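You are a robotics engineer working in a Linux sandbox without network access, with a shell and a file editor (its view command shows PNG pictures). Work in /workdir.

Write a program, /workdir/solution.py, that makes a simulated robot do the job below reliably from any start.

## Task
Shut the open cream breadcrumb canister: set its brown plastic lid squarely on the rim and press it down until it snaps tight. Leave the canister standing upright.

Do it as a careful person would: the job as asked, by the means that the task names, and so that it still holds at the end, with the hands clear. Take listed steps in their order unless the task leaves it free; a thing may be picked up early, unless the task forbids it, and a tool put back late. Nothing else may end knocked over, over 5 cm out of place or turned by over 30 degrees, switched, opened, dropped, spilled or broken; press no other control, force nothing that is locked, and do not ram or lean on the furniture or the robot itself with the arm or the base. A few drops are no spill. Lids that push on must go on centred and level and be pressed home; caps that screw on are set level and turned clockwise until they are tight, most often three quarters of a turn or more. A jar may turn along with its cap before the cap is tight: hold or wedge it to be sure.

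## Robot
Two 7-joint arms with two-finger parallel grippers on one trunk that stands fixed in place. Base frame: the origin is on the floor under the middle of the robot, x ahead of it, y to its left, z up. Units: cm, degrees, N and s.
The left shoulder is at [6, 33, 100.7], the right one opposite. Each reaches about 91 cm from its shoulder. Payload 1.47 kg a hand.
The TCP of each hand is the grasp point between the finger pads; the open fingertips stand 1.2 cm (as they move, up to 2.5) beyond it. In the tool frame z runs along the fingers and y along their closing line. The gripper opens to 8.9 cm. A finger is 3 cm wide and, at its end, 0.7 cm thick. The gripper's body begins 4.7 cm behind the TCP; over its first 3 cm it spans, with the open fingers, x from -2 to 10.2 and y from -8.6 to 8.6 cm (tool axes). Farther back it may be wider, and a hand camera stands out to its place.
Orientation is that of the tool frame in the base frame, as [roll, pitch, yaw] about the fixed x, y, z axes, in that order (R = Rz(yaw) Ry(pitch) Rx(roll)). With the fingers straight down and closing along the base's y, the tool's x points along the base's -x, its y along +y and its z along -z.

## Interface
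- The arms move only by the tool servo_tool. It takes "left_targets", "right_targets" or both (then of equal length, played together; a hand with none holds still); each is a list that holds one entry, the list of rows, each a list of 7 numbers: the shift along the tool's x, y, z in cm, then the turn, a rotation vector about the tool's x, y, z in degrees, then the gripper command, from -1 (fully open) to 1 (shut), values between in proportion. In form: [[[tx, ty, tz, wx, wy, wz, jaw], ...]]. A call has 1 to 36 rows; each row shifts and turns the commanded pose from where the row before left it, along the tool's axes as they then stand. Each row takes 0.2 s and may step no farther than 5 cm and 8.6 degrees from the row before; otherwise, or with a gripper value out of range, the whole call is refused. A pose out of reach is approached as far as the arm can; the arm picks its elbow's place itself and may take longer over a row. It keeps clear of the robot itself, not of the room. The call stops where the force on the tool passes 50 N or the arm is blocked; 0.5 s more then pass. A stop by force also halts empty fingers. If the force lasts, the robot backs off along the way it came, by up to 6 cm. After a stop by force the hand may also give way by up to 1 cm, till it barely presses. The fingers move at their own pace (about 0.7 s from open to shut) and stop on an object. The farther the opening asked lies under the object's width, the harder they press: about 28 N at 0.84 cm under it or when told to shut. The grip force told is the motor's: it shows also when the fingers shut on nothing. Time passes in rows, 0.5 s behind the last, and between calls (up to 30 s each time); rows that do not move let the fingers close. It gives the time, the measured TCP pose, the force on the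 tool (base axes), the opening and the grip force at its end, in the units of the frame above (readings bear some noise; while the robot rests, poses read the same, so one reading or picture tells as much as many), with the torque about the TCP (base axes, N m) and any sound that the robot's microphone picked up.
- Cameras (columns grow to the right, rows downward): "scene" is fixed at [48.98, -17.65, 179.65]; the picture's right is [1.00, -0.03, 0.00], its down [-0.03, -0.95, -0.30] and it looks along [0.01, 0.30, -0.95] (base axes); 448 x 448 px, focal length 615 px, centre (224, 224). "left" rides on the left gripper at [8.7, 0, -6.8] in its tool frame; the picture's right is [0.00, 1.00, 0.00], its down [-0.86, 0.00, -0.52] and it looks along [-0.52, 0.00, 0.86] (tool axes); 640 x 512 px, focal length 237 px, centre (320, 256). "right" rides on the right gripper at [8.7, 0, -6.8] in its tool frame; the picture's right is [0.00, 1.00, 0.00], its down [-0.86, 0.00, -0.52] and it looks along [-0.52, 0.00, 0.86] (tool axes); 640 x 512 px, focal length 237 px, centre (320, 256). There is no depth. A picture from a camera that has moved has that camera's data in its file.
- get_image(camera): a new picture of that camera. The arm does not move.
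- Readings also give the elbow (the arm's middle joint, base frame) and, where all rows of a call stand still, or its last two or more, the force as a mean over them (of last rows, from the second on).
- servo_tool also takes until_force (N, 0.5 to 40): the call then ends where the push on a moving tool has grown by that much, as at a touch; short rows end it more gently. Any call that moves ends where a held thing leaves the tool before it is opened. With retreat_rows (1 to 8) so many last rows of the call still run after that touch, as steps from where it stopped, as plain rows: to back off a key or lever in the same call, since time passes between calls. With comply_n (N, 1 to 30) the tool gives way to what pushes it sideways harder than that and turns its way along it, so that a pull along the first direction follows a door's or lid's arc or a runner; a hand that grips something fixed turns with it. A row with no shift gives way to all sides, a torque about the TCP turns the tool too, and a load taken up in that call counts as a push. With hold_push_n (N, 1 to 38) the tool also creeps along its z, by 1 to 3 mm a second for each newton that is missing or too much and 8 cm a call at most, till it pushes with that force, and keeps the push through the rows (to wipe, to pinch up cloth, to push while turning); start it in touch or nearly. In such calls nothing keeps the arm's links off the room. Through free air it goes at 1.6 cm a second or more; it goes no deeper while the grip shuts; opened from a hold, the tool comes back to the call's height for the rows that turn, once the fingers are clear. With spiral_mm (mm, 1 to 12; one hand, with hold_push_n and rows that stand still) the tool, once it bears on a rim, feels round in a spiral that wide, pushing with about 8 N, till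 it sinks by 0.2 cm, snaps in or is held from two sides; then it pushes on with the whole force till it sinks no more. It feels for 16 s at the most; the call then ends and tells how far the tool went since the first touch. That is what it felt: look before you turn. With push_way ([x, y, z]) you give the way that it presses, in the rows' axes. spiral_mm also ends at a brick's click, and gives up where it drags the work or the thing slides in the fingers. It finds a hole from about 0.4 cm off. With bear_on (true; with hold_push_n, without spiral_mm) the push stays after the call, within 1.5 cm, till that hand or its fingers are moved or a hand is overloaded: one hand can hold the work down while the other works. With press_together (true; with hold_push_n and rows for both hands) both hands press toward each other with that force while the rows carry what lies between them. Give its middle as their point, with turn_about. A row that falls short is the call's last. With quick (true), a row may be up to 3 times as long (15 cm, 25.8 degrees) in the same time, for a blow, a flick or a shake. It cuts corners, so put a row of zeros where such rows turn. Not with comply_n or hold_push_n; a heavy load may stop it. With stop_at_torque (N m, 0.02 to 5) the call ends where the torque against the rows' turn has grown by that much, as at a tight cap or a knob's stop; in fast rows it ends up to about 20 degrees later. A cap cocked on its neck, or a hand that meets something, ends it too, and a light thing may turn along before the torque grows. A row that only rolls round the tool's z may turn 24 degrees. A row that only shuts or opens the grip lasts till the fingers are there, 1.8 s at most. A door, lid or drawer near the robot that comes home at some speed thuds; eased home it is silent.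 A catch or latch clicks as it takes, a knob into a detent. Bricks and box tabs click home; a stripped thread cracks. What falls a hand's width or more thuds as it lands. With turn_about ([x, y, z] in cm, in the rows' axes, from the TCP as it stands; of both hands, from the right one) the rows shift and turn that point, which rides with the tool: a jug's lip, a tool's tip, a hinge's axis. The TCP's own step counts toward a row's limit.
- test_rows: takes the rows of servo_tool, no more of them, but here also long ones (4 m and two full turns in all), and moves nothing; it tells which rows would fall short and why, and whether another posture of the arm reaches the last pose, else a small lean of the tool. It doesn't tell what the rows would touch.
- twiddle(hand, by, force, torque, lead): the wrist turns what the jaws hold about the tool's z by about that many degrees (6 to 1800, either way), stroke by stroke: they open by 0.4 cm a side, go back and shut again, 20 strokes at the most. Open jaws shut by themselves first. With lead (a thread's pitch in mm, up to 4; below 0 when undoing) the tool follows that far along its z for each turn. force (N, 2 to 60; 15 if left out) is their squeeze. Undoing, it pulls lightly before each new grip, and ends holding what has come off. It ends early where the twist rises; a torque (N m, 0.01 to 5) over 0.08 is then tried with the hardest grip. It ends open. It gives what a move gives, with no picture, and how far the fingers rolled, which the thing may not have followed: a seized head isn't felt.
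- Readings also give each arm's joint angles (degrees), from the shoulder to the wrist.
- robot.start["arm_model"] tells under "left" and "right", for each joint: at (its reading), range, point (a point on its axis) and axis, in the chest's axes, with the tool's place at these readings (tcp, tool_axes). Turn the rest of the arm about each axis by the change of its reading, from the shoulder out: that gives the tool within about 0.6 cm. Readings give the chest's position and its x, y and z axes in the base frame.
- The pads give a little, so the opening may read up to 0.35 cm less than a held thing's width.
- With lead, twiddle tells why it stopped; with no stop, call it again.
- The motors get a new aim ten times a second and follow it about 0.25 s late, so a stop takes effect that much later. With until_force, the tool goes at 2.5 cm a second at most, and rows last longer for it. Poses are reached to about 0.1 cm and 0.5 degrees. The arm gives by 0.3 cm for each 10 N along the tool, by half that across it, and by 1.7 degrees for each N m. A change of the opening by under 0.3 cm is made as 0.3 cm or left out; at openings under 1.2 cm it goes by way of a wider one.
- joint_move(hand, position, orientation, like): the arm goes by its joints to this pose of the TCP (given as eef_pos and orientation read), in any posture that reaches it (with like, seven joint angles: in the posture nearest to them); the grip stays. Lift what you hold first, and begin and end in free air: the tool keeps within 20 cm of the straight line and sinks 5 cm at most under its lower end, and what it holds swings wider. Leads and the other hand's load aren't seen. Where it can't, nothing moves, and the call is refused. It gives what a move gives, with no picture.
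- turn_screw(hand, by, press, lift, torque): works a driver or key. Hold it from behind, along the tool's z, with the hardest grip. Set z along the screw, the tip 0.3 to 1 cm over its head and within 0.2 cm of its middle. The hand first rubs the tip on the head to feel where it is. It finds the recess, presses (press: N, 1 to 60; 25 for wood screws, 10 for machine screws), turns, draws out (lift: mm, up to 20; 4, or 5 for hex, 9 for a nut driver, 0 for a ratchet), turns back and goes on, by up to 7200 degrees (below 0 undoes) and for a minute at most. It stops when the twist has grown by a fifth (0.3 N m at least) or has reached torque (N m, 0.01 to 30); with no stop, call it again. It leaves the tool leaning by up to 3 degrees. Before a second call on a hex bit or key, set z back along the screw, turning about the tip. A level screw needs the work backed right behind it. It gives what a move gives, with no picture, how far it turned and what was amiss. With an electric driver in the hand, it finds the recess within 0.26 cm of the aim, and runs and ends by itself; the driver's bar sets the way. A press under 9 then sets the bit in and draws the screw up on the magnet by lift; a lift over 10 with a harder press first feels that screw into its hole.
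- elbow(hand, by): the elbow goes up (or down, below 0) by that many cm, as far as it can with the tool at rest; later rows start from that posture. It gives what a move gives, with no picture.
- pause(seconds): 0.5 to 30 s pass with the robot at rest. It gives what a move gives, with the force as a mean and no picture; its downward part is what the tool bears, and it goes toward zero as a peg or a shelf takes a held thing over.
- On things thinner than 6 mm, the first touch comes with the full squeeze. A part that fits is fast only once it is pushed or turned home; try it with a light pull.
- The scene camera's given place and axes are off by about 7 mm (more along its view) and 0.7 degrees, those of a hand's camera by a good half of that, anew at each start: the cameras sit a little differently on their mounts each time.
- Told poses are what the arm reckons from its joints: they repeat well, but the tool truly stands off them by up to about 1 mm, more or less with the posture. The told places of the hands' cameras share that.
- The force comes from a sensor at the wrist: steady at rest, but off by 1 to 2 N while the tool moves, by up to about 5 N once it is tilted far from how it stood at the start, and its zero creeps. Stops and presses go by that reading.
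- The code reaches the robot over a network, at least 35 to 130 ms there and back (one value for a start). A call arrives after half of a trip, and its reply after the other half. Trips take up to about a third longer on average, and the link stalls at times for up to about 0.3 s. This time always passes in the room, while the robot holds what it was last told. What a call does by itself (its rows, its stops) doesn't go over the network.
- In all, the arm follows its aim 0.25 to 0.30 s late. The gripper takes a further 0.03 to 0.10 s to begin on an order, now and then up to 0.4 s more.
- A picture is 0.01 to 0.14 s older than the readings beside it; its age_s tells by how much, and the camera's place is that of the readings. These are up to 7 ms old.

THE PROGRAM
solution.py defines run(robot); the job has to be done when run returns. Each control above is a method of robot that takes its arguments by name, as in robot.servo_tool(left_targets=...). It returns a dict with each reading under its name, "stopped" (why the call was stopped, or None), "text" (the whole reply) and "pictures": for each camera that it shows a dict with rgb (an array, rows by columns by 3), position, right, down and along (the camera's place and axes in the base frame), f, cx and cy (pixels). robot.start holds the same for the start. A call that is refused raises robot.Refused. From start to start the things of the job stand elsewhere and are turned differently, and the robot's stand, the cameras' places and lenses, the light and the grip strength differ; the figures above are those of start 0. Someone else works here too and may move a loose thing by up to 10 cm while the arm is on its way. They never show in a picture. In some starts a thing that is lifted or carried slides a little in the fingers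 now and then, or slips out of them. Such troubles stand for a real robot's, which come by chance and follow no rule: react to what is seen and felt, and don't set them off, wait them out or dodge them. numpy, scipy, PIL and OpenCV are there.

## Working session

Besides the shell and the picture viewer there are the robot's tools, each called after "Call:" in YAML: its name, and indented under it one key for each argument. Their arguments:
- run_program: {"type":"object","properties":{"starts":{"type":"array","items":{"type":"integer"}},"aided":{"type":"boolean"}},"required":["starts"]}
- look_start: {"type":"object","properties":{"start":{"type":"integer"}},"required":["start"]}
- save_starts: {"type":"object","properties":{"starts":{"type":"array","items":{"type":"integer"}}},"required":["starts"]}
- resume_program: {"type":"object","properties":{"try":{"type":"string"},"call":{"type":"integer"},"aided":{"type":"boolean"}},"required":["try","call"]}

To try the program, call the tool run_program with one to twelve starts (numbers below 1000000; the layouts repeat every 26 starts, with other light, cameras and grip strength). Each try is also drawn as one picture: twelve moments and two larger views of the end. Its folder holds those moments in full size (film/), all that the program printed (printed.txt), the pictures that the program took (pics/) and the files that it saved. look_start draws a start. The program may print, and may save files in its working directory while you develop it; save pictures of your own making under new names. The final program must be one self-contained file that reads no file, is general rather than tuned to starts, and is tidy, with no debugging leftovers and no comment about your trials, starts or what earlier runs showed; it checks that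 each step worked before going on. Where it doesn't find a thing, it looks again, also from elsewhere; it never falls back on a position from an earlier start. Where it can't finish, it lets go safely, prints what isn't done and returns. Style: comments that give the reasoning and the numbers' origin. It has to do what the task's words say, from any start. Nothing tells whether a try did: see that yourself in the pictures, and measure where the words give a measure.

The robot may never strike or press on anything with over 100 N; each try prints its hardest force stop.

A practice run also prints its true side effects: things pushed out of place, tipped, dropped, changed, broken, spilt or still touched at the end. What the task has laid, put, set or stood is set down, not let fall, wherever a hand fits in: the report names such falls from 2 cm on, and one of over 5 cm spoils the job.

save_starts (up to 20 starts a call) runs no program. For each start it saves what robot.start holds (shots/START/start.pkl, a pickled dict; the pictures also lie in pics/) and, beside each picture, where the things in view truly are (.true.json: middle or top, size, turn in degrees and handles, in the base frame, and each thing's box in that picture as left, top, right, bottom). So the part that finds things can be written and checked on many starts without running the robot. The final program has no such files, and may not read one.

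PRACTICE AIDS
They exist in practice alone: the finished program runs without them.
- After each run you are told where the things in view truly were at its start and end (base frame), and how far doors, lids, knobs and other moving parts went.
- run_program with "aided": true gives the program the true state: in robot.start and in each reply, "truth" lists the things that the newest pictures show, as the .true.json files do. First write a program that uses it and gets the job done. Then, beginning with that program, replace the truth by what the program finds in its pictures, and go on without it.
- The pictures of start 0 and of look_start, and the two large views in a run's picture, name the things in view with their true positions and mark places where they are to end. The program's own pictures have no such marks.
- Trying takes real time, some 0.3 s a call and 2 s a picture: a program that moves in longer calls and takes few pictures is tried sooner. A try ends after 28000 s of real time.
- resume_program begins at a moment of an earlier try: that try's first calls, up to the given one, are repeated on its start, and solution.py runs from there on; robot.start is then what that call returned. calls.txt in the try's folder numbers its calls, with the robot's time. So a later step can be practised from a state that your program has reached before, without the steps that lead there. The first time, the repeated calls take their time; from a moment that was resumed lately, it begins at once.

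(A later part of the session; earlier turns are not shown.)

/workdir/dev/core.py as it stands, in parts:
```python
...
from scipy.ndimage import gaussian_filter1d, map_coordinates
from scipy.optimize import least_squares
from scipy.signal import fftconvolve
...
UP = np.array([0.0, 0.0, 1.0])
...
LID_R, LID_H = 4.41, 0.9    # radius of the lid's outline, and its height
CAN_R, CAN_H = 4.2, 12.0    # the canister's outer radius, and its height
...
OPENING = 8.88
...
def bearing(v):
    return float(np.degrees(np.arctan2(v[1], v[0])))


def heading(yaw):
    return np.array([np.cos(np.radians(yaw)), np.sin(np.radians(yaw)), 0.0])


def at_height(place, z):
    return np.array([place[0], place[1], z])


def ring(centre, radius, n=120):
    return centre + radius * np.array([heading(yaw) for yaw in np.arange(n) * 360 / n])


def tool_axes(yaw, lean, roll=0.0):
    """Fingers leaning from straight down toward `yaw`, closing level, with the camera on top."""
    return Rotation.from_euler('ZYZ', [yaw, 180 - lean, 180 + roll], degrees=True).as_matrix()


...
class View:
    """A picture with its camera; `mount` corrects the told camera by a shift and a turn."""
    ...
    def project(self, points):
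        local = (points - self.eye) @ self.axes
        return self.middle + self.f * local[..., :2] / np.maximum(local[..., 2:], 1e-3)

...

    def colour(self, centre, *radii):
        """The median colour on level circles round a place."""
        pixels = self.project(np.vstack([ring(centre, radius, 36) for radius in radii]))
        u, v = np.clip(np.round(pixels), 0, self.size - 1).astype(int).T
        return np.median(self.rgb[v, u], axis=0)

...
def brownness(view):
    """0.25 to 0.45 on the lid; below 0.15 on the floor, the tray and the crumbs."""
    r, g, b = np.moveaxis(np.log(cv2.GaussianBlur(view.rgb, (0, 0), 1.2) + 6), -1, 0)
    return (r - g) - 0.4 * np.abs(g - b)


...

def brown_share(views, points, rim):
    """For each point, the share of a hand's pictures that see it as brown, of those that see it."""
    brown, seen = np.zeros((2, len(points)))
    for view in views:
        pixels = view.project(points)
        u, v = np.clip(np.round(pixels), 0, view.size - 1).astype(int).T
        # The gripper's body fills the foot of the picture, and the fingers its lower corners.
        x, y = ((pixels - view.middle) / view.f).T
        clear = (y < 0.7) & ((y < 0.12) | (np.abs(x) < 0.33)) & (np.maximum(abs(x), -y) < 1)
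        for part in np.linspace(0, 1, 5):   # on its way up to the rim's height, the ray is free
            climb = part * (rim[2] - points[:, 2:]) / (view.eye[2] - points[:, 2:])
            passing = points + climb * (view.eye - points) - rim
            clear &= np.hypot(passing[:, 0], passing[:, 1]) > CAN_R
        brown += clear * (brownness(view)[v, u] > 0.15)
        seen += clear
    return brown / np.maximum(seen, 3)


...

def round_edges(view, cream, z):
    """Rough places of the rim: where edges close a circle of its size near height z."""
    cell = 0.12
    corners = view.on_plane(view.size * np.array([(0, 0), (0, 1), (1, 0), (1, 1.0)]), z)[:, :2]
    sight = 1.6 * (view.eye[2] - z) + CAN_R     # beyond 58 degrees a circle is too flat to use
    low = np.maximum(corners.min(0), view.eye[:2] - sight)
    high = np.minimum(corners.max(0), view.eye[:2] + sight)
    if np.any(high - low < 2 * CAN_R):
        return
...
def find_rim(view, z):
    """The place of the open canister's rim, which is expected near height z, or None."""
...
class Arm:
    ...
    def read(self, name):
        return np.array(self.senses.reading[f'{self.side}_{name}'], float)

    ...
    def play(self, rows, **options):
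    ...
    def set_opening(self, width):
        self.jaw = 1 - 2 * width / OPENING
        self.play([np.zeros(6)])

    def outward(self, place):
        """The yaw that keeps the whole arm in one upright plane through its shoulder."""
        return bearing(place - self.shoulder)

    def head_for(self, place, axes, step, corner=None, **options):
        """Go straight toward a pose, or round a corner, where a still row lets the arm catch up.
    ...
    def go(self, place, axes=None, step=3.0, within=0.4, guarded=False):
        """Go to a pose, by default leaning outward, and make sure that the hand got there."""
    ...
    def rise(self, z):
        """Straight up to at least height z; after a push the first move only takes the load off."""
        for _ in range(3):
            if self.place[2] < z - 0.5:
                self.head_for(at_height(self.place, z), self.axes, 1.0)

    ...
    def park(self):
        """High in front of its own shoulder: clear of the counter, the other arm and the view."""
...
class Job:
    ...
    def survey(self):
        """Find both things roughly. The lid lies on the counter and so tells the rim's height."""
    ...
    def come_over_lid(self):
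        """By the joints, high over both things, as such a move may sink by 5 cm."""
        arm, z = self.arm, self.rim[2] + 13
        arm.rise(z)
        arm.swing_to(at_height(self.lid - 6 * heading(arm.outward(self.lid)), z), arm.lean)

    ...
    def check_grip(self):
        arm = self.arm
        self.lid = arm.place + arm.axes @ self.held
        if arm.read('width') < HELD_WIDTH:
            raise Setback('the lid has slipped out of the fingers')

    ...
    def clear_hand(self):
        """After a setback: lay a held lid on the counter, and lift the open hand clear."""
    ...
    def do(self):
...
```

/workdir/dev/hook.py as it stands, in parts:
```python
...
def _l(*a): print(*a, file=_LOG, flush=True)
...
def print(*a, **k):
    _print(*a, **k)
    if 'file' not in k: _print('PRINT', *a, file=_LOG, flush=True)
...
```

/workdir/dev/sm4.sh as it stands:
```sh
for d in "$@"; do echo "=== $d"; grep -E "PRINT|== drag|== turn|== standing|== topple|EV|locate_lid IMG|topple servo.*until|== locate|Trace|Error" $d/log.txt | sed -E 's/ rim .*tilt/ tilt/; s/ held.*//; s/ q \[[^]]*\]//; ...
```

View /workdir/runs/049_start22/film.png

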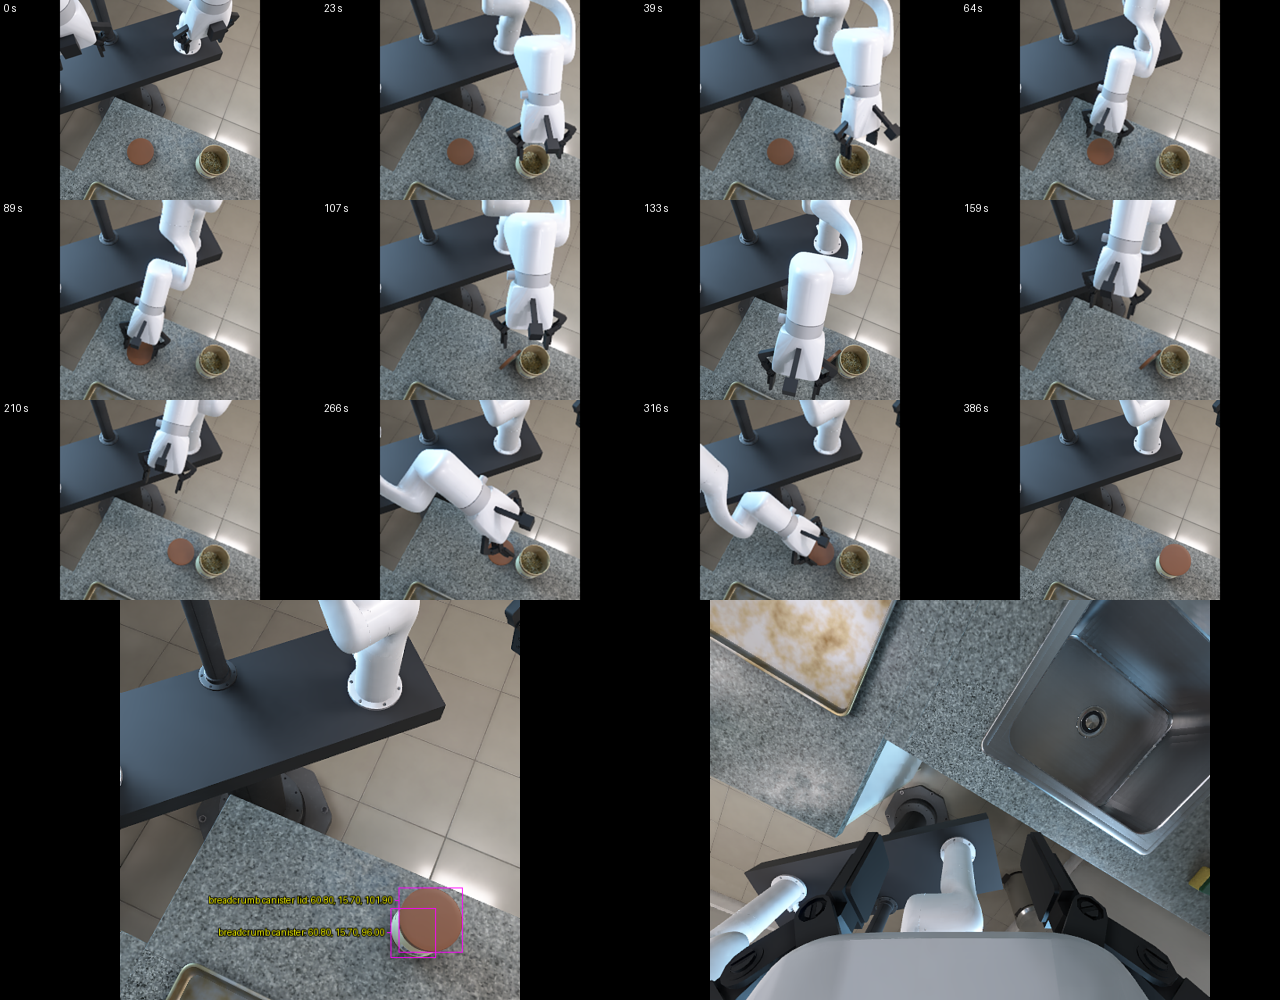

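```bash
cd /workdir && cat > dev/x19.py <<'E'
# inject: the lid is left standing at, or leaning on, the canister
def _run(robot):
    J = Job(robot); J.survey()
    key = float(robot.start['pictures']['scene']['rgb'][::50, ::50].sum())
    rng = np.random.default_rng(int(key))
    todo = [rng.uniform(22, 36), 45.0]
    real_place = J.place_lid
    def bad_place():
        lam = todo.pop(0); A = J.arm
        if not todo: J.place_lid = real_place
        out = A.outward(J.rim); base = (bearing(J.rim - J.home) - out + 180) % 360 - 180
        yaw = out + np.clip(base + rng.uniform(-30, 20), -55, 55)
        slope = np.radians(45 + lam)
        gap = rng.uniform(0.3, 2) if lam == 45 else 0.3
        mid = J.rim - (CAN_R + 0.45 + gap + LID_R * np.cos(slope)) * heading(yaw) + rng.uniform(-0.7, 0.7) * heading(yaw + 90)
        mid[2] = J.rim[2] - CAN_H + LID_R * np.sin(slope) + 0.45 * np.cos(slope) + 0.2
        A.rise(J.rim[2] + 9); J.check_grip()
        A.go(at_height(mid - 4 * heading(yaw), J.rim[2] + 9), tool_axes(yaw, lam))
        roll = 178.0 * (1 if A.read('joint angles')[6] > 0 else -1)
        A.play([np.r_[np.zeros(5), roll / 12]] * 12); J.check_grip()
        axes = tool_axes(yaw, lam, roll)
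        centre = J.held - tool_axes(0, 45).T @ UP * 0.45
        A.go(mid - 3 * heading(yaw) + 0.6 * UP - axes @ centre, axes, step=1.0, guarded=True)
        A.go(mid - axes @ centre, axes, step=0.3, guarded=True)
        _l('EV stand', 45 + lam, yaw - out, mid); J.held = None; A.set_opening(OPENING)
        A.head_for(A.place - 4 * axes[:, 2], axes, 0.2); A.rise(J.rim[2] + 13); J.lid = mid
        J.come_over_lid()
    J.place_lid = bad_place
    J.survey = lambda: None
    try: J.do(); _l('EV done', _T)
    except GiveUp as e: _l('EV giveup', e)
    J.clear_hand(); J.arm.park()
E
cat dev/core.py dev/hook.py dev/x19.py > solution.py
```

```text
(no output)
```

Call:
run_program:
  starts: [2,6,8,14,19,23]
  aided: true

```text
start 2: the program ran to its end; ended at 1774 s after 1268 calls; force stops 0; side effects: none; picture: runs/050_start2/film.png
truly, at the start (base frame, cm): breadcrumb canister middle [54.0, 4.7, 96.0], turned 151.0 degrees; breadcrumb canister lid middle [45.3, -7.1, 90.4], turned -135.0 degrees
truly, at the end (base frame, cm): breadcrumb canister middle [54.2, 4.8, 96.0], turned 151.0 degrees
truly, parts that move: top right drawer unit drawer slides from 0 (shut) to 475 (open) mm: 0 at the start, 0 to 0 on the way, 0 at the end; second right drawer unit drawer slides from 0 (shut) to 475 (open) mm: 0 at the start, 0 to 0 on the way, 0 at the end; third right drawer unit drawer slides from 0 (shut) to 475 (open) mm: 0 at the start, 0 to 0 on the way, 0 at the end

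start 6: the program ran to its end; ended at 1328 s after 949 calls; force stops 0; side effects: none; picture: runs/050_start6/film.png
truly, at the start (base frame, cm): breadcrumb canister middle [63.7, 10.5, 96.0], turned 36.0 degrees; breadcrumb canister lid middle [48.8, -10.6, 90.4], turned -135.0 degrees
truly, at the end (base frame, cm): breadcrumb canister middle [63.7, 10.5, 96.0], turned 36.0 degrees
truly, parts that move: top right drawer unit drawer slides from 0 (shut) to 475 (open) mm: 0 at the start, 0 to 0 on the way, 0 at the end; second right drawer unit drawer slides from 0 (shut) to 475 (open) mm: 0 at the start, 0 to 0 on the way, 0 at the end; third right drawer unit drawer slides from 0 (shut) to 475 (open) mm: 0 at the start, 0 to 0 on the way, 0 at the end

start 8: the program ran to its end; ended at 200 s after 127 calls; force stops 0; side effects: none; picture: runs/050_start8/film.png
truly, at the start (base frame, cm): breadcrumb canister middle [63.8, 6.7, 96.0], turned -6.0 degrees; breadcrumb canister lid middle [52.3, -14.1, 90.4], turned -135.0 degrees
truly, at the end (base frame, cm): breadcrumb canister middle [63.8, 6.7, 96.0], turned -6.0 degrees
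truly, parts that move: top right drawer unit drawer slides from 0 (shut) to 475 (open) mm: 0 at the start, 0 to 0 on the way, 0 at the end; second right drawer unit drawer slides from 0 (shut) to 475 (open) mm: 0 at the start, 0 to 0 on the way, 0 at the end; third right drawer unit drawer slides from 0 (shut) to 475 (open) mm: 0 at the start, 0 to 0 on the way, 0 at the end

start 14: the program ran to its end; ended at 802 s after 561 calls; force stops 0; side effects: none; picture: runs/050_start14/film.png
truly, at the start (base frame, cm): breadcrumb canister middle [56.6, 3.0, 96.0], turned 31.0 degrees; breadcrumb canister lid middle [45.3, -7.1, 90.4], turned -135.0 degrees
truly, at the end (base frame, cm): breadcrumb canister middle [56.6, 3.0, 96.0], turned 31.0 degrees
truly, parts that move: top right drawer unit drawer slides from 0 (shut) to 475 (open) mm: 0 at the start, 0 to 0 on the way, 0 at the end

start 19: the program ran to its end; ended at 850 s after 587 calls; force stops 0; side effects: none; picture: runs/050_start19/film.png
truly, at the start (base frame, cm): breadcrumb canister middle [52.5, 9.0, 96.0], turned 38.0 degrees; breadcrumb canister lid middle [45.3, -7.1, 90.4], turned -135.0 degrees; top right drawer unit drawer middle [53.6, -11.2, 78.1], slid to 0.0 (shut 0.0, open 47.5); baking tray middle [71.8, -19.4, 90.9], turned -135.0 degrees
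truly, at the end (base frame, cm): breadcrumb canister middle [52.6, 9.0, 96.0], turned 38.0 degrees; breadcrumb canister lid middle [52.6, 9.0, 101.9], turned 171.0 degrees
truly, parts that move: top right drawer unit drawer slides from 0 (shut) to 475 (open) mm: 0 at the start, 0 to 0 on the way, 0 at the end; second right drawer unit drawer slides from 0 (shut) to 475 (open) mm: 0 at the start, 0 to 0 on the way, 0 at the end
Starting over, as the left hand stays 0.3 cm short of a pose.

start 23: the program ran to its end; ended at 580 s after 406 calls; force stops 0; side effects: crumb can/cap on the floor; picture: runs/050_start23/film.png
truly, at the start (base frame, cm): breadcrumb canister middle [55.4, 17.3, 96.0], turned 25.0 degrees; breadcrumb canister lid middle [45.3, -7.1, 90.4], turned -135.0 degrees
truly, at the end (base frame, cm): breadcrumb canister middle [55.4, 17.3, 96.0], turned 25.0 degrees
truly, parts that move: top right drawer unit drawer slides from 0 (shut) to 475 (open) mm: 0 at the start, 0 to 0 on the way, 0 at the end; second right drawer unit drawer slides from 0 (shut) to 475 (open) mm: 0 at the start, 0 to 0 on the way, 0 at the end; third right drawer unit drawer slides from 0 (shut) to 475 (open) mm: 0 at the start, 0 to 0 on the way, 0 at the end
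```

```bash
cd /workdir && bash dev/sm4.sh runs/050_start{8,14,19,23} | grep -v "until_f': 8" | sed -E 's/ rim \[.*//' | cut -c1-140
```

```text
=== runs/050_start8
9 locate_lid IMG left true lid [ 52.3 -14.1 90.9 0. ]
 == locate_lid lid [ 52.37 -14.34 90.63] tilt 0.0 
EV stand 71.52205069477719 55.0 [57.91 4.01 94.62]
 == standing None true [58.2 4. 94.48 69. ]
 == topple lid [57.91 4.01 94.62] tilt 0.0 
EV giveup the lid is no longer to be found
=== runs/050_start14
9 locate_lid IMG left true lid [45.3 -7.1 90.9 0. ]
 == locate_lid lid [45.19 -7.06 90.85] tilt 0.0 
EV stand 74.94434714871991 55.0 [50.79 0.88 94.53]
 == standing (([50.79, 0.88, 94.38]), ([-0.93, -0.34, 0.17])) true [50.9 0.8 94.45 72. ]
129 topple servo l n31 {'until_f': 3} [48.88 5.77 98.05] [-179.9 -44.9 -35.6] F [0.4 0.5 0.4] w 0.0 t 202.0 stopped in row 10 (left hand): t
 == topple lid [47.45 -0.15 90.85] tilt 0.0 
 == standing (([51.35, 0.75, 94.38]), ([-0.85, -0.49, 0.17])) true [51. 0.6 94.46 71. ]
193 topple servo l n30 {'until_f': 3} [48.82 5.5 98.1 ] [179.7 -44.8 -35.5] F [0.1 0.1 0.1] w 0.0 t 288.2 stopped in row 10 (left hand): the
 == topple lid [47.45 -0.48 90.85] tilt 0.0 
 == standing (([51.05, 0.42, 94.25]), ([-0.81, -0.47, 0.34])) true [51. 0.3 94.47 70. ]
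257 topple servo l n31 {'until_f': 3} [48.69 5.28 98. ] [-179.9 -44.6 -35.6] F [0.5 0.9 1.3] w 0.0 t 373.4 stopped in row 11 (left hand): th
 == topple lid [47.44 -0.64 90.85] tilt 0.0 
 == standing (([51.34, 0.26, 94.38]), ([-0.85, -0.49, 0.17])) true [51.1 0.1 94.48 69. ]
321 topple servo l n31 {'until_f': 3} [45.03 -0.45 96.84] [-179.8 -44.9 -36. ] F [0.7 0.6 0.5] w 0.0 t 464.9 
 == topple lid [47.01 -0.68 90.85] tilt 0.0 
334 locate_lid IMG left true lid [ 46.2 -5.4 90.9 180. ]
 == locate_lid lid [46.24 -5.38 91.08] tilt 0.0 UPSIDE
 == turn_over lid [46.41 -5.41 97.21] tilt 0.0 UPSIDE
380 locate_lid IMG left true lid [42.4 -3.3 90.9 0. ]
 == locate_lid lid [42.44 -3.42 90.78] tilt 0.0 
EV stand 90.0 55.0 [50.93 1.04 94.57]
440 locate_lid IMG left true lid [ 46.5 -1.4 90.9 180. ]
 == locate_lid lid [46.49 -1.44 91.11] tilt 0.0 UPSIDE
 == turn_over lid [46.67 -1.52 97.31] tilt 0.0 UPSIDE
485 locate_lid IMG left true lid [42.5 -0.4 90.9 0. ]
 == locate_lid lid [42.6 -0.52 90.74] tilt 0.0 
541 locate_lid IMG left true lid [ 56.6 3. 102.5 0. ]
 == locate_lid lid [ 56.57 3.04 102.31] tilt 1.2 
557 locate_lid IMG left true lid [ 56.6 3. 102.4 0. ]
 == locate_lid lid [ 56.58 2.98 102.18] tilt 1.4 
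EV done {'rim': ([ 56.6, 3. , 102. , 0. ]), 'lid': ([ 56.6, 3. , 102.4, 0. ])}
=== runs/050_start19
9 locate_lid IMG left true lid [45.3 -7.1 90.9 0. ]
 == locate_lid lid [45.28 -6.79 91.06] tilt 0.0 
EV stand 70.70757031406121 55.0 [46.74 6.05 94.62]
 == standing (([46.74, 6.05, 94.4 ]), ([-0.81, -0.47, 0.34])) true [46.9 6.1 94.4 67. ]
129 topple servo l n30 {'until_f': 3} [44.47 10.9 98.11] [-180. -45.1 -33.3] F [ 0. -0.6 -0.1] w 0.0 t 206.1 stopped in row 10 (left hand): 
 == topple lid [43.13 4.98 91.01] tilt 0.0 
 == standing (([46.95, 5.89, 94.4 ]), ([-0.81, -0.47, 0.34])) true [46.9 5.9 94.4 66. ]
217 topple servo l n31 {'until_f': 3} [44.36 11.43 96.97] [-179.8 -45.4 -33.4] F [-0.6 -0.4 0.6] w 0.0 t 312.9 stopped in row 8 (left hand):
 == topple lid [42.73 5.01 91.01] tilt 0.0 
 == standing (([47.09, 5.7 , 94.4 ]), ([-0.81, -0.47, 0.34])) true [47. 5.7 94.41 65. ]
305 topple servo l n31 {'until_f': 3} [41.07 4.77 96.78] [179.9 -45.2 -33.5] F [-0.5 -0.5 0.6] w 0.0 t 432.4 
 == topple lid [42.86 4.82 91.01] tilt 0.0 
318 locate_lid IMG left true lid [ 46.5 -2.8 90.9 180. ]
 == locate_lid lid [46.49 -2.79 91.24] tilt 0.0 UPSIDE
 == turn_over lid [46.53 -2.93 97.33] tilt 0.0 UPSIDE
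359 locate_lid IMG left true lid [42.6 -3. 90.9 0. ]
 == locate_lid lid [42.58 -3.07 90.83] tilt 0.0 
EV stand 90.0 55.0 [47.32 5.55 94.75]
412 locate_lid IMG left true lid [ 43.6 4. 90.9 180. ]
 == locate_lid lid [43.61 4.03 91.24] tilt 0.0 UPSIDE
 == turn_over lid [43.69 3.92 97.25] tilt 0.0 UPSIDE
453 locate_lid IMG left true lid [40.6 3.2 90.9 0. ]
 == locate_lid lid [40.62 3.08 90.8 ] tilt 0.0 
PRINT Starting over, as the left hand stays 0.3 cm short of a pose.
485 locate_lid IMG left true lid [40.6 3.2 90.9 0. ]
 == locate_lid lid [40.8 2.91 90.56] tilt 0.0 
 == drag lid [42.82 -2.74 90.56] tilt 0.0 
508 locate_lid IMG left true lid [42.6 -0.8 90.9 0. ]
 == locate_lid lid [42.72 -1.09 90.58] tilt 0.0 
567 locate_lid IMG left true lid [ 52.5 9. 102.5 0. ]
 == locate_lid lid [ 52.42 8.96 102.43] tilt 1.2 
583 locate_lid IMG left true lid [ 52.6 9. 102.4 0. ]
 == locate_lid lid [ 52.5 8.94 102.31] tilt 0.3 
EV done {'rim': ([ 52.6, 9. , 102. , 0. ]), 'lid': ([ 52.6, 9. , 102.4, 0. ])}
=== runs/050_start23
9 locate_lid IMG left true lid [45.3 -7.1 90.9 0. ]
 == locate_lid lid [44.88 -7.51 91.37] tilt 0.0 
EV stand 79.10008307613501 55.0 [50.9 13.57 94.62]
 == standing (([50.9 , 13.27, 94.42]), ([-0.75, -0.63, 0.17])) true [51.2 13.5 94.53 75. ]
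129 topple servo l n30 {'until_f': 3} [47.5 17.64 98.28] [179.8 -45.1 -23.6] F [-0.6 0.3 0.8] w 0.0 t 201.7 stopped in row 9 (left hand): th
 == topple lid [48.12 11.16 90.9 ] tilt 0.0 
 == standing (([51.42, 13.56, 94.42]), ([-0.75, -0.63, 0.17])) true [51.2 13.4 94.53 75. ]
196 topple servo r n34 {'until_f': 3} [54.4 9.86 98.3 ] [-179.7 -45.2 45.4] F [ 2.4 -0.9 1.4] w 0.0 t 292.4 stopped in row 10 (right hand): 
 == topple lid [48.86 11.19 90.9 ] tilt 0.0 
 == standing (([51.26, 13.89, 94.42]), ([-0.75, -0.63, 0.17])) true [51.1 13.5 94.54 74. ]
260 topple servo r n31 {'until_f': 3} [54.1 9.61 98.28] [179.8 -45.1 90.9] F [ 1.4 -0.2 1.2] w 0.0 t 381.3 stopped in row 11 (right hand): t
 == topple lid [48.69 11.51 90.9 ] tilt 0.0 
269 locate_lid IMG right true lid [ 45.6 9.6 90.9 180. ]
 == locate_lid lid [45.81 10.06 91.06] tilt 7.4 UPSIDE
 == drag lid [40.45 12.77 91.06] tilt 7.4 UPSIDE
312 locate_lid IMG right true lid [ 45.1 10. 90.9 180. ]
 == locate_lid lid [45.25 10.19 91.15] tilt 0.0 UPSIDE
 == turn_over lid [46.65 11.8 97.26] tilt 0.0 UPSIDE
 == standing None true [46.8 11.9 96.25 72. ]
 == topple lid [46.65 11.8 97.26] tilt 0.0 UPSIDE
EV giveup the lid is no longer to be found
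```

```bash
cd /workdir && bash dev/sm4.sh runs/050_start{2,6} | grep -v "until_f': 8" | grep -v "== locate\|== topple\|n[1-9] {" | sed -E 's/ rim \[.*//' | cut -c1-130
```

```text
=== runs/050_start2
9 locate_lid IMG left true lid [45.3 -7.1 90.9 0. ]
EV stand 72.39822866283653 55.0 [48.32 1.78 94.59]
 == standing (([48.32, 1.78, 94.35]), ([-0.81, -0.47, 0.34])) true [48.5 1.7 94.4 66. ]
129 topple servo l n31 {'until_f': 3} [42.85 0.86 97.83] [-179.9 -45. -36.3] F [-0.2 -1. 0.1] w 0.0 t 209.5 
 == standing (([48.28, 1.49, 94.35]), ([-0.88, -0.32, 0.34])) true [48.5 1.5 94.41 65. ]
217 topple servo l n30 {'until_f': 3} [46.49 7.53 96.73] [-179.9 -45. -36.8] F [-0.3 -1. 0.2] w 0.0 t 320.7 stopped in row 7 (left
 == standing (([48.48, 1.43, 94.35]), ([-0.88, -0.32, 0.34])) true [48.6 1.2 94.33 63. ]
305 topple servo l n31 {'until_f': 3} [46.5 6.15 97.97] [-179.6 -45. -22.1] F [-0.4 -0.1 0.4] w 0.0 t 433.0 stopped in row 10 (lef
 == standing (([48.89, 1.12, 94.35]), ([-0.88, -0.32, 0.34])) true [48.6 1. 94.33 62. ]
369 topple servo l n36 {'until_f': 3} [50.58 -2.56 98.97] [-179.7 -44.8 8.3] F [-0.5 0.4 -0.2] w 0.0 t 518.4 stopped in row 12 (le
 == standing (([48.38, 1.42, 94.35]), ([-0.81, -0.47, 0.34])) true [48.3 1.3 94.34 61. ]
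433 topple servo l n30 {'until_f': 3} [45.81 6.9 96.76] [179.9 -44.8 -36.7] F [-0.6 -1.2 0.5] w 0.0 t 606.1 stopped in row 8 (left
 == standing (([48.05, 0.24, 94.35]), ([-0.72, -0.6 , 0.34])) true [48.4 0.7 94.18 56. ]
497 topple servo l n31 {'until_f': 3} [42.18 -0.93 97.96] [-179.7 -45.2 -37.8] F [-0.4 -1.1 -0.1] w 0.0 t 700.8 
 == standing (([48.39, 0.74, 94.46]), ([0.77, 0.64, 0. ])) true [48.4 0.7 94.18 56. ]
561 topple servo l n27 {'until_f': 3} [42.64 -1.2 99.24] [-179.7 -44.9 -52.3] F [-0.2 -1.8 0. ] w 0.0 t 788.7 
 == standing (([48.47, 0.73, 94.46]), ([0.77, 0.64, 0. ])) true [48.4 0.7 94.18 56. ]
625 topple servo l n27 {'until_f': 3} [42.7 -1.26 99.25] [179.8 -45.4 -52.2] F [-0.1 -1.8 0.3] w 0.0 t 877.6 
 == standing (([48.56, 0.73, 94.46]), ([0.77, 0.64, 0. ])) true [48.4 0.7 94.18 56. ]
689 topple servo l n31 {'until_f': 3} [42. -0.86 98.05] [-180. -45.1 -37.1] F [-0.1 -1.2 0.2] w 0.0 t 963.5 
 == standing (([48.38, 0.79, 94.46]), ([-0.77, -0.64, 0. ])) true [48.4 0.7 94.18 56. ]
753 topple servo l n27 {'until_f': 3} [42.81 -1.03 99.23] [-179.9 -44.9 -52.4] F [ 0.2 -1.3 0.5] w 0.0 t 1056.4 
 == standing (([48.47, 0.79, 94.46]), ([0.77, 0.64, 0. ])) true [48.4 0.7 94.18 56. ]
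817 topple servo l n27 {'until_f': 3} [42.84 -1.05 99.24] [179.5 -45.2 -52.1] F [ 0.1 -1.5 0.5] w 0.0 t 1144.7 
 == standing (([48.55, 0.78, 94.46]), ([0.77, 0.64, 0. ])) true [48.4 0.7 94.18 56. ]
881 topple servo l n31 {'until_f': 3} [42.06 -0.87 98.1 ] [-179.5 -44.8 -37.6] F [-0.2 -1.1 0.7] w 0.0 t 1234.5 
 == standing (([48.37, 0.84, 94.46]), ([-0.77, -0.64, 0. ])) true [48.4 0.7 94.18 56. ]
947 topple servo l n27 {'until_f': 3} [42.58 -1.15 99.33] [179.4 -44.8 -51.7] F [ 0. -1.6 1. ] w 0.0 t 1325.6 
 == standing (([48.46, 0.84, 94.46]), ([0.77, 0.64, 0. ])) true [48.4 0.7 94.18 56. ]
1011 topple servo l n27 {'until_f': 3} [42.74 -1.11 99.26] [180. -44.9 -52.1] F [-0.1 -1.8 0.9] w 0.0 t 1416.8 
 == standing (([48.24, 0.53, 94.35]), ([-0.72, -0.6 , 0.34])) true [48.4 0.7 94.18 56. ]
1075 topple servo l n31 {'until_f': 3} [42.29 -0.62 97.91] [180. -44.9 -37.6] F [ 0. -1.5 0.6] w 0.0 t 1506.8 
 == standing (([48.28, 0.43, 94.35]), ([-0.72, -0.6 , 0.34])) true [48.4 0.7 94.18 56. ]
1139 topple servo l n31 {'until_f': 3} [45.04 -1.99 98.89] [180. -45. -37.6] F [-0.5 -1.7 1. ] w 0.0 t 1599.2 
 == standing (([48.38, 0.49, 94.35]), ([-0.72, -0.6 , 0.34])) true [48.4 0.7 94.18 56. ]
1203 topple servo l n31 {'until_f': 3} [45.14 -1.85 99.18] [-179.8 -45. -37.6] F [-0.2 -2.1 0.9] w 0.0 t 1689.5 
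 == standing None true [48.4 0.7 94.18 56. ]
EV giveup the lid is no longer to be found
=== runs/050_start6
9 locate_lid IMG left true lid [ 48.8 -10.6 90.9 0. ]
EV stand 67.96060105011918 55.0 [57.81 7.51 94.5 ]
 == standing (([57.81, 7.51, 94.35]), ([-0.72, -0.6 , 0.34])) true [57.9 7.7 94.4 66. ]
131 topple servo l n30 {'until_f': 3} [55.11 12.31 98.09] [-179.9 -45.1 -25.9] F [-1.1 0.3 4.1] w 0.0 t 204.6 stopped in row 8 (le
 == standing (([57.72, 7.42, 94.35]), ([-0.72, -0.6 , 0.34])) true [57.9 7.6 94.4 66. ]
219 topple servo l n31 {'until_f': 3} [55.12 12.32 97.91] [180. -45. -26.3] F [-1. -0.4 2.3] w 0.0 t 309.6 stopped in row 8 (left 
 == standing (([57.95, 7.5 , 94.09]), ([-0.66, -0.56, 0.5 ])) true [57.9 7.4 94.41 65. ]
307 topple servo l n31 {'until_f': 3} [52.01 6.31 97.65] [-179.6 -45. -26.4] F [-0.9 -1. 2.6] w 0.0 t 422.1 
 == standing (([59.42, 6.09, 94.35]), ([-0.6 , -0.72, 0.34])) true [59.2 5.9 94.42 64. ]
371 topple servo l n31 {'until_f': 3} [55.58 9.83 97.94] [-179.6 -44.9 -11.9] F [-0.7 -0.9 2.4] w 0.0 t 506.6 stopped in row 10 (l
 == standing (([59.69, 6.26, 94.47]), ([-0.63, -0.75, 0.17])) true [59.3 5.7 94.33 62. ]
438 topple servo r n30 {'until_f': 3} [55.53 8.98 98.29] [-179.9 -45. -8.8] F [0.4 1. 1.4] w 0.0 t 605.4 stopped in row 12 (right 
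 == standing (([59.44, 5.57, 94.35]), ([-0.6 , -0.72, 0.34])) true [59.4 5.4 94.34 61. ]
502 topple servo r n30 {'until_f': 3} [55.56 8.78 98.04] [-179.9 -45.1 6. ] F [-0.2 1.1 1. ] w 0.0 t 695.7 stopped in row 10 (righ
 == standing (([60.01, 5.73, 94.46]), ([0.64, 0.77, 0. ])) true [59.5 5.3 94.35 60. ]
566 topple servo r n36 {'until_f': 3} [57.68 0.75 99.28] [179.4 -45.3 36.2] F [ 0.6 1.1 -0.3] w 0.0 t 789.6 
 == standing (([59.85, 5.43, 94.35]), ([-0.6 , -0.72, 0.34])) true [59.6 5.2 94.35 60. ]
631 topple servo r n34 {'until_f': 3} [56.51 0.32 97.9 ] [179.5 -45.6 65.9] F [ 0.8 0.3 -0.2] w 0.0 t 884.1 
662 locate_lid IMG right true lid [58.8 5.6 94.18 56. ]
 == standing (([59.04, 5.99, 94.47]), ([-0.75, -0.63, 0.17])) true [58.8 5.6 94.18 56. ]
696 topple servo r n36 {'until_f': 3} [53.8 3.42 99.17] [-179.9 -45. 36.1] F [ 0.7 1. -1. ] w 0.0 t 976.3 
 == standing (([58.75, 5.6 , 94.35]), ([-0.6 , -0.72, 0.34])) true [58.8 5.6 94.18 56. ]
761 topple servo r n36 {'until_f': 3} [54.36 1.62 97.85] [-179.7 -45.5 36. ] F [ 0.7 0.8 -1.4] w 0.0 t 1065.6 
 == standing (([59.02, 5.47, 94.09]), ([-0.56, -0.66, 0.5 ])) true [59.1 5.1 94.11 52. ]
826 topple servo r n36 {'until_f': 3} [54.66 1.7 97.6 ] [-179.9 -45.1 35.9] F [ 0.6 0.8 -1.3] w 0.0 t 1161.7 
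 == standing (([59.48, 4.97, 94.47]), ([-0.17, -0.97, 0.17])) true [59.3 4.6 93.93 48. ]
891 topple servo r n34 {'until_f': 3} [57.87 -1.25 99.84] [179.8 -45.2 35.5] F [ 0.3 1.3 -1. ] w 0.0 t 1256.5 
920 locate_lid IMG right true lid [59.3 4.6 93.93 48. ]
EV giveup the lid lies where no hand gets at it
```

```bash
cd /workdir && python - <<'E'
s=open('dev/core.py').read()
a=s.index('def brown_share(views, points, rim):'); b=s.index('def round_edges(view, cream, z):')
s=s[:a]+'''def brown_votes(view, rim):
    """A hand's picture as +1 where it is brown, -1 where it is not, and 0 where it cannot tell."""
    votes = np.float32(np.where(np.abs(brownness(view) - 0.4) < 0.25, 1, -1))
    # The gripper's body fills the foot of the picture, and the fingers its lower corners.
    x, y = ((np.indices(view.size).T - view.middle) / view.f).transpose(2, 0, 1)
    votes[(y > 0.7) | ((y > 0.12) & (np.abs(x) > 0.33) & (votes < 0))] = 0
    canister = np.vstack([ring(rim - depth * UP, CAN_R + 0.2, 24) for depth in (0, CAN_H)])
    return votes * (1 - view.silhouette(canister))


def find_standing_lid(views, near, rim):
    """The middle and the tilt of a lid on edge, or None: the disc that covers the most votes."""
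    votes = [brown_votes(view, rim) for view in views]
    counter = rim[2] - CAN_H
    edges = np.vstack([ring(side * LID_H / 2 * UP, LID_R, 18) for side in (-1, 1)])

    def pose(x):
        tilt = Rotation.from_euler('ZY', x[2:], degrees=True)
        return at_height(x, counter - tilt.apply(edges)[:, 2].min()), tilt

    def covered(x, images):
        middle, tilt = pose(x)
        outline = middle + tilt.apply(edges)
        return sum(np.vdot(view.silhouette(outline), image) for view, image in zip(views, images))

    # Roughly, it is where the views agree on brown at the height of its middle.
    plan = at_height(near, counter + 4) + 0.5 * np.mgrid[-50:50, -50:50, 0:1].T[0]
    agreed = sum(cv2.remap(image, np.float32(view.project(plan)), None, cv2.INTER_NEAREST)
                 for view, image in zip(views, votes))
    x, y, _ = plan.reshape(-1, 3)[cv2.GaussianBlur(np.maximum(agreed, 0), (0, 0), 4).argmax()]
    best = differential_evolution(lambda x: -covered(x, votes), seed=0, maxiter=40, polish=False,
                                  bounds=[(x - 4, x + 4), (y - 4, y + 4), (0, 360), (25, 90)])
    # Face on, the lid covers about 3000 px.
    print('DBG', -best.fun, covered(best.x, np.abs(votes)))
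    return pose(best.x) if -best.fun > max(1000, 0.6 * covered(best.x, np.abs(votes))) else None


'''+s[b:]
s=s.replace('from scipy.optimize import least_squares','from scipy.optimize import differential_evolution, least_squares')
old='''    def colour(self, centre, *radii):'''
new='''    def silhouette(self, points):
        """A picture that is 1 on the convex body with these corners, and 0 elsewhere."""
        hull = cv2.convexHull(np.int32(np.round(self.project(points))))
        return cv2.fillConvexPoly(np.zeros(self.rgb.shape[:2], np.float32), hull, 1)

    def colour(self, centre, *radii):'''
assert s.count(old)==1
s=s.replace(old,new)
open('dev/core.py','w').write(s)
E
cat > dev/t_stand2.py <<'E'
import sys,json,time,glob,re,os,numpy as np,cv2
os.environ['OMP_NUM_THREADS']='1'
sys.path.insert(0,'dev')
from core import *
from PIL import Image
from multiprocessing import Pool
def load(f):
    d=json.load(open(f[:-4]+'.json')); d['rgb']=np.array(Image.open(f).convert('RGB')); return d
cases=[]
for d in sys.argv[1:]:
    pics=sorted([f for f in glob.glob(d+'/pics/*.png') if not os.path.basename(f).startswith('000')],key=lambda f:int(os.path.basename(f).split('_')[0]))
    k=0; group=[]; mounts={}; last=None
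    for line in open(d+'/log.txt'):
        if ' IMG ' in line:
            if 'topple' in line and 'scene' not in line:
                group.append(pics[k])
            side=line.split(' IMG ')[1].split()[0]
            m=re.findall(r'rim \[(.*?)\]',line); rim=np.array(m[0].split(),float)[:3]
            if side!='scene': last=side
            k+=1
        if '== pick' in line or '== measure_rim' in line: mounts[last]=np.array(re.findall(r'\[([^\[]*?)\]\s*$',line)[0].split(),float)
        if '== standing' in line:
            t=np.array(re.findall(r'true \[(.*?)\]',line)[0].split(),float)
            cases.append((d,group[-7:],mounts.get(last,np.zeros(6)),rim,t)); group=[]
seen=set(); cs=[]
for c in cases:
    key=(c[0],tuple(c[4]))
    if key not in seen: seen.add(key); cs.append(c)
def do(c):
    d,g,m,rim,t=c
    views=[View(load(f),m) for f in g]
    rims=[r for r in (find_rim(v,102) for v in views) if r is not None]
    rim=at_height(np.median(rims,0),102.0)
    t0=time.time(); f=find_standing_lid(views,t[:3]+[3,-2,0],rim)
    s='None' if f is None else 'err %s tilt %.0f vs %.0f yaw %.0f'%((f[0]-t[:3]).round(1),np.degrees(np.arccos(f[1].apply(UP)[2])),t[3],bearing(f[1].apply(UP)))
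    return '%s %s %s %.0fs'%(d[-8:],os.path.basename(g[0]),s,time.time()-t0)
with Pool(4) as p:
    for r in p.imap(do,cs): print(r,flush=True)
E
nproc; OMP_NUM_THREADS=1 OPENBLAS_NUM_THREADS=1 python dev/t_stand2.py runs/050_start* 2>&1 | tail -80
```

```text
2
_start14 119_left.png err [ 0.1  0.1 -0.1] tilt 73 vs 72 yaw -154 9s
_start14 190_left.png err [-0.   0.  -0.1] tilt 73 vs 71 yaw -153 8s
_start14 259_left.png err [ 0.1  0.1 -0.2] tilt 70 vs 70 yaw -151 6s
_start14 326_left.png err [-0.   0.  -0.2] tilt 71 vs 69 yaw -149 11s
_start19 120_left.png err [ 0.1  0.1 -0.1] tilt 69 vs 67 yaw -150 7s
_start19 217_left.png err [ 0.1  0.1 -0.1] tilt 69 vs 66 yaw -147 10s
_start19 311_left.png err [-0.   0.1 -0.2] tilt 68 vs 65 yaw -145 10s
0_start2 119_left.png err [-0.   0.1 -0.1] tilt 69 vs 66 yaw -153 10s
0_start2 216_left.png err [-0.   0.1 -0.1] tilt 68 vs 65 yaw -156 7s
0_start2 309_left.png err [-0.   0.1 -0.1] tilt 66 vs 63 yaw -154 7s
0_start2 376_left.png err [ 0.1  0.1 -0.2] tilt 64 vs 62 yaw -155 11s
0_start2 443_left.png err [ 0.   0.2 -0.2] tilt 63 vs 61 yaw -153 10s
0_start2 509_left.png err [ 0.1  0.1 -0.2] tilt 58 vs 56 yaw -150 8s
_start23 120_left.png err [-0.   0.1 -0.1] tilt 76 vs 75 yaw -141 8s
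_start23 195_right.png err [ 0.3  0.3 -0.1] tilt 76 vs 75 yaw -139 8s
_start23 264_right.png err [ 0.3  0.3 -0.2] tilt 75 vs 74 yaw -141 7s
_start23 420_right.png None 2s
0_start6 122_left.png err [-0.   0.2 -0.2] tilt 68 vs 66 yaw -144 9s
0_start6 219_left.png err [-0.   0.2 -0.1] tilt 68 vs 66 yaw -141 7s
0_start6 312_left.png err [ 0.   0.2 -0.2] tilt 66 vs 65 yaw -142 9s
0_start6 379_left.png err [ 0.1  0.2 -0.2] tilt 65 vs 64 yaw -130 7s
0_start6 449_right.png err [ 0.5  0.4 -0.2] tilt 63 vs 62 yaw -131 8s
0_start6 515_right.png err [ 0.4  0.5 -0.3] tilt 61 vs 61 yaw -127 9s
0_start6 580_right.png err [ 0.4  0.4 -0.3] tilt 60 vs 60 yaw -125 8s
0_start6 646_right.png err [ 0.4  0.4 -0.3] tilt 61 vs 60 yaw -126 9s
0_start6 712_right.png err [ 0.4  0.4 -0.3] tilt 54 vs 56 yaw -128 7s
0_start6 845_right.png err [ 0.3  0.5 -0.4] tilt 51 vs 52 yaw -131 7s
0_start6 911_right.png err [ 0.4  0.6 -0.4] tilt 46 vs 48 yaw -137 6s
0_start8 120_left.png None 9s
DBG 5939.0 6395.0
DBG 6961.0 7553.0
DBG 7245.0 7875.0
DBG 6193.0 6775.0
DBG 8095.0 8709.0
DBG 9083.0 10971.0
DBG 9155.0 10493.0
DBG 7751.0 8529.0
DBG 6696.0 7364.0
DBG 6892.0 7508.0
DBG 9317.0 10933.0
DBG 0.0 0.0
DBG 8290.0 8680.0
DBG 9593.0 11607.0
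DBG 8311.0 13643.0
DBG 7400.0 8230.0
DBG 6802.0 7364.0
DBG 7805.0 8681.0
DBG 6313.0 7283.0
DBG 10595.0 11231.0
DBG 9909.0 11509.0
DBG 9100.0 14410.0
DBG 7959.0 8723.0
DBG 6684.0 7326.0
DBG 7952.0 9122.0
DBG 6347.0 7231.0
DBG 8519.0 9101.0
DBG 9904.0 11890.0
DBG 560.0 718.0
```

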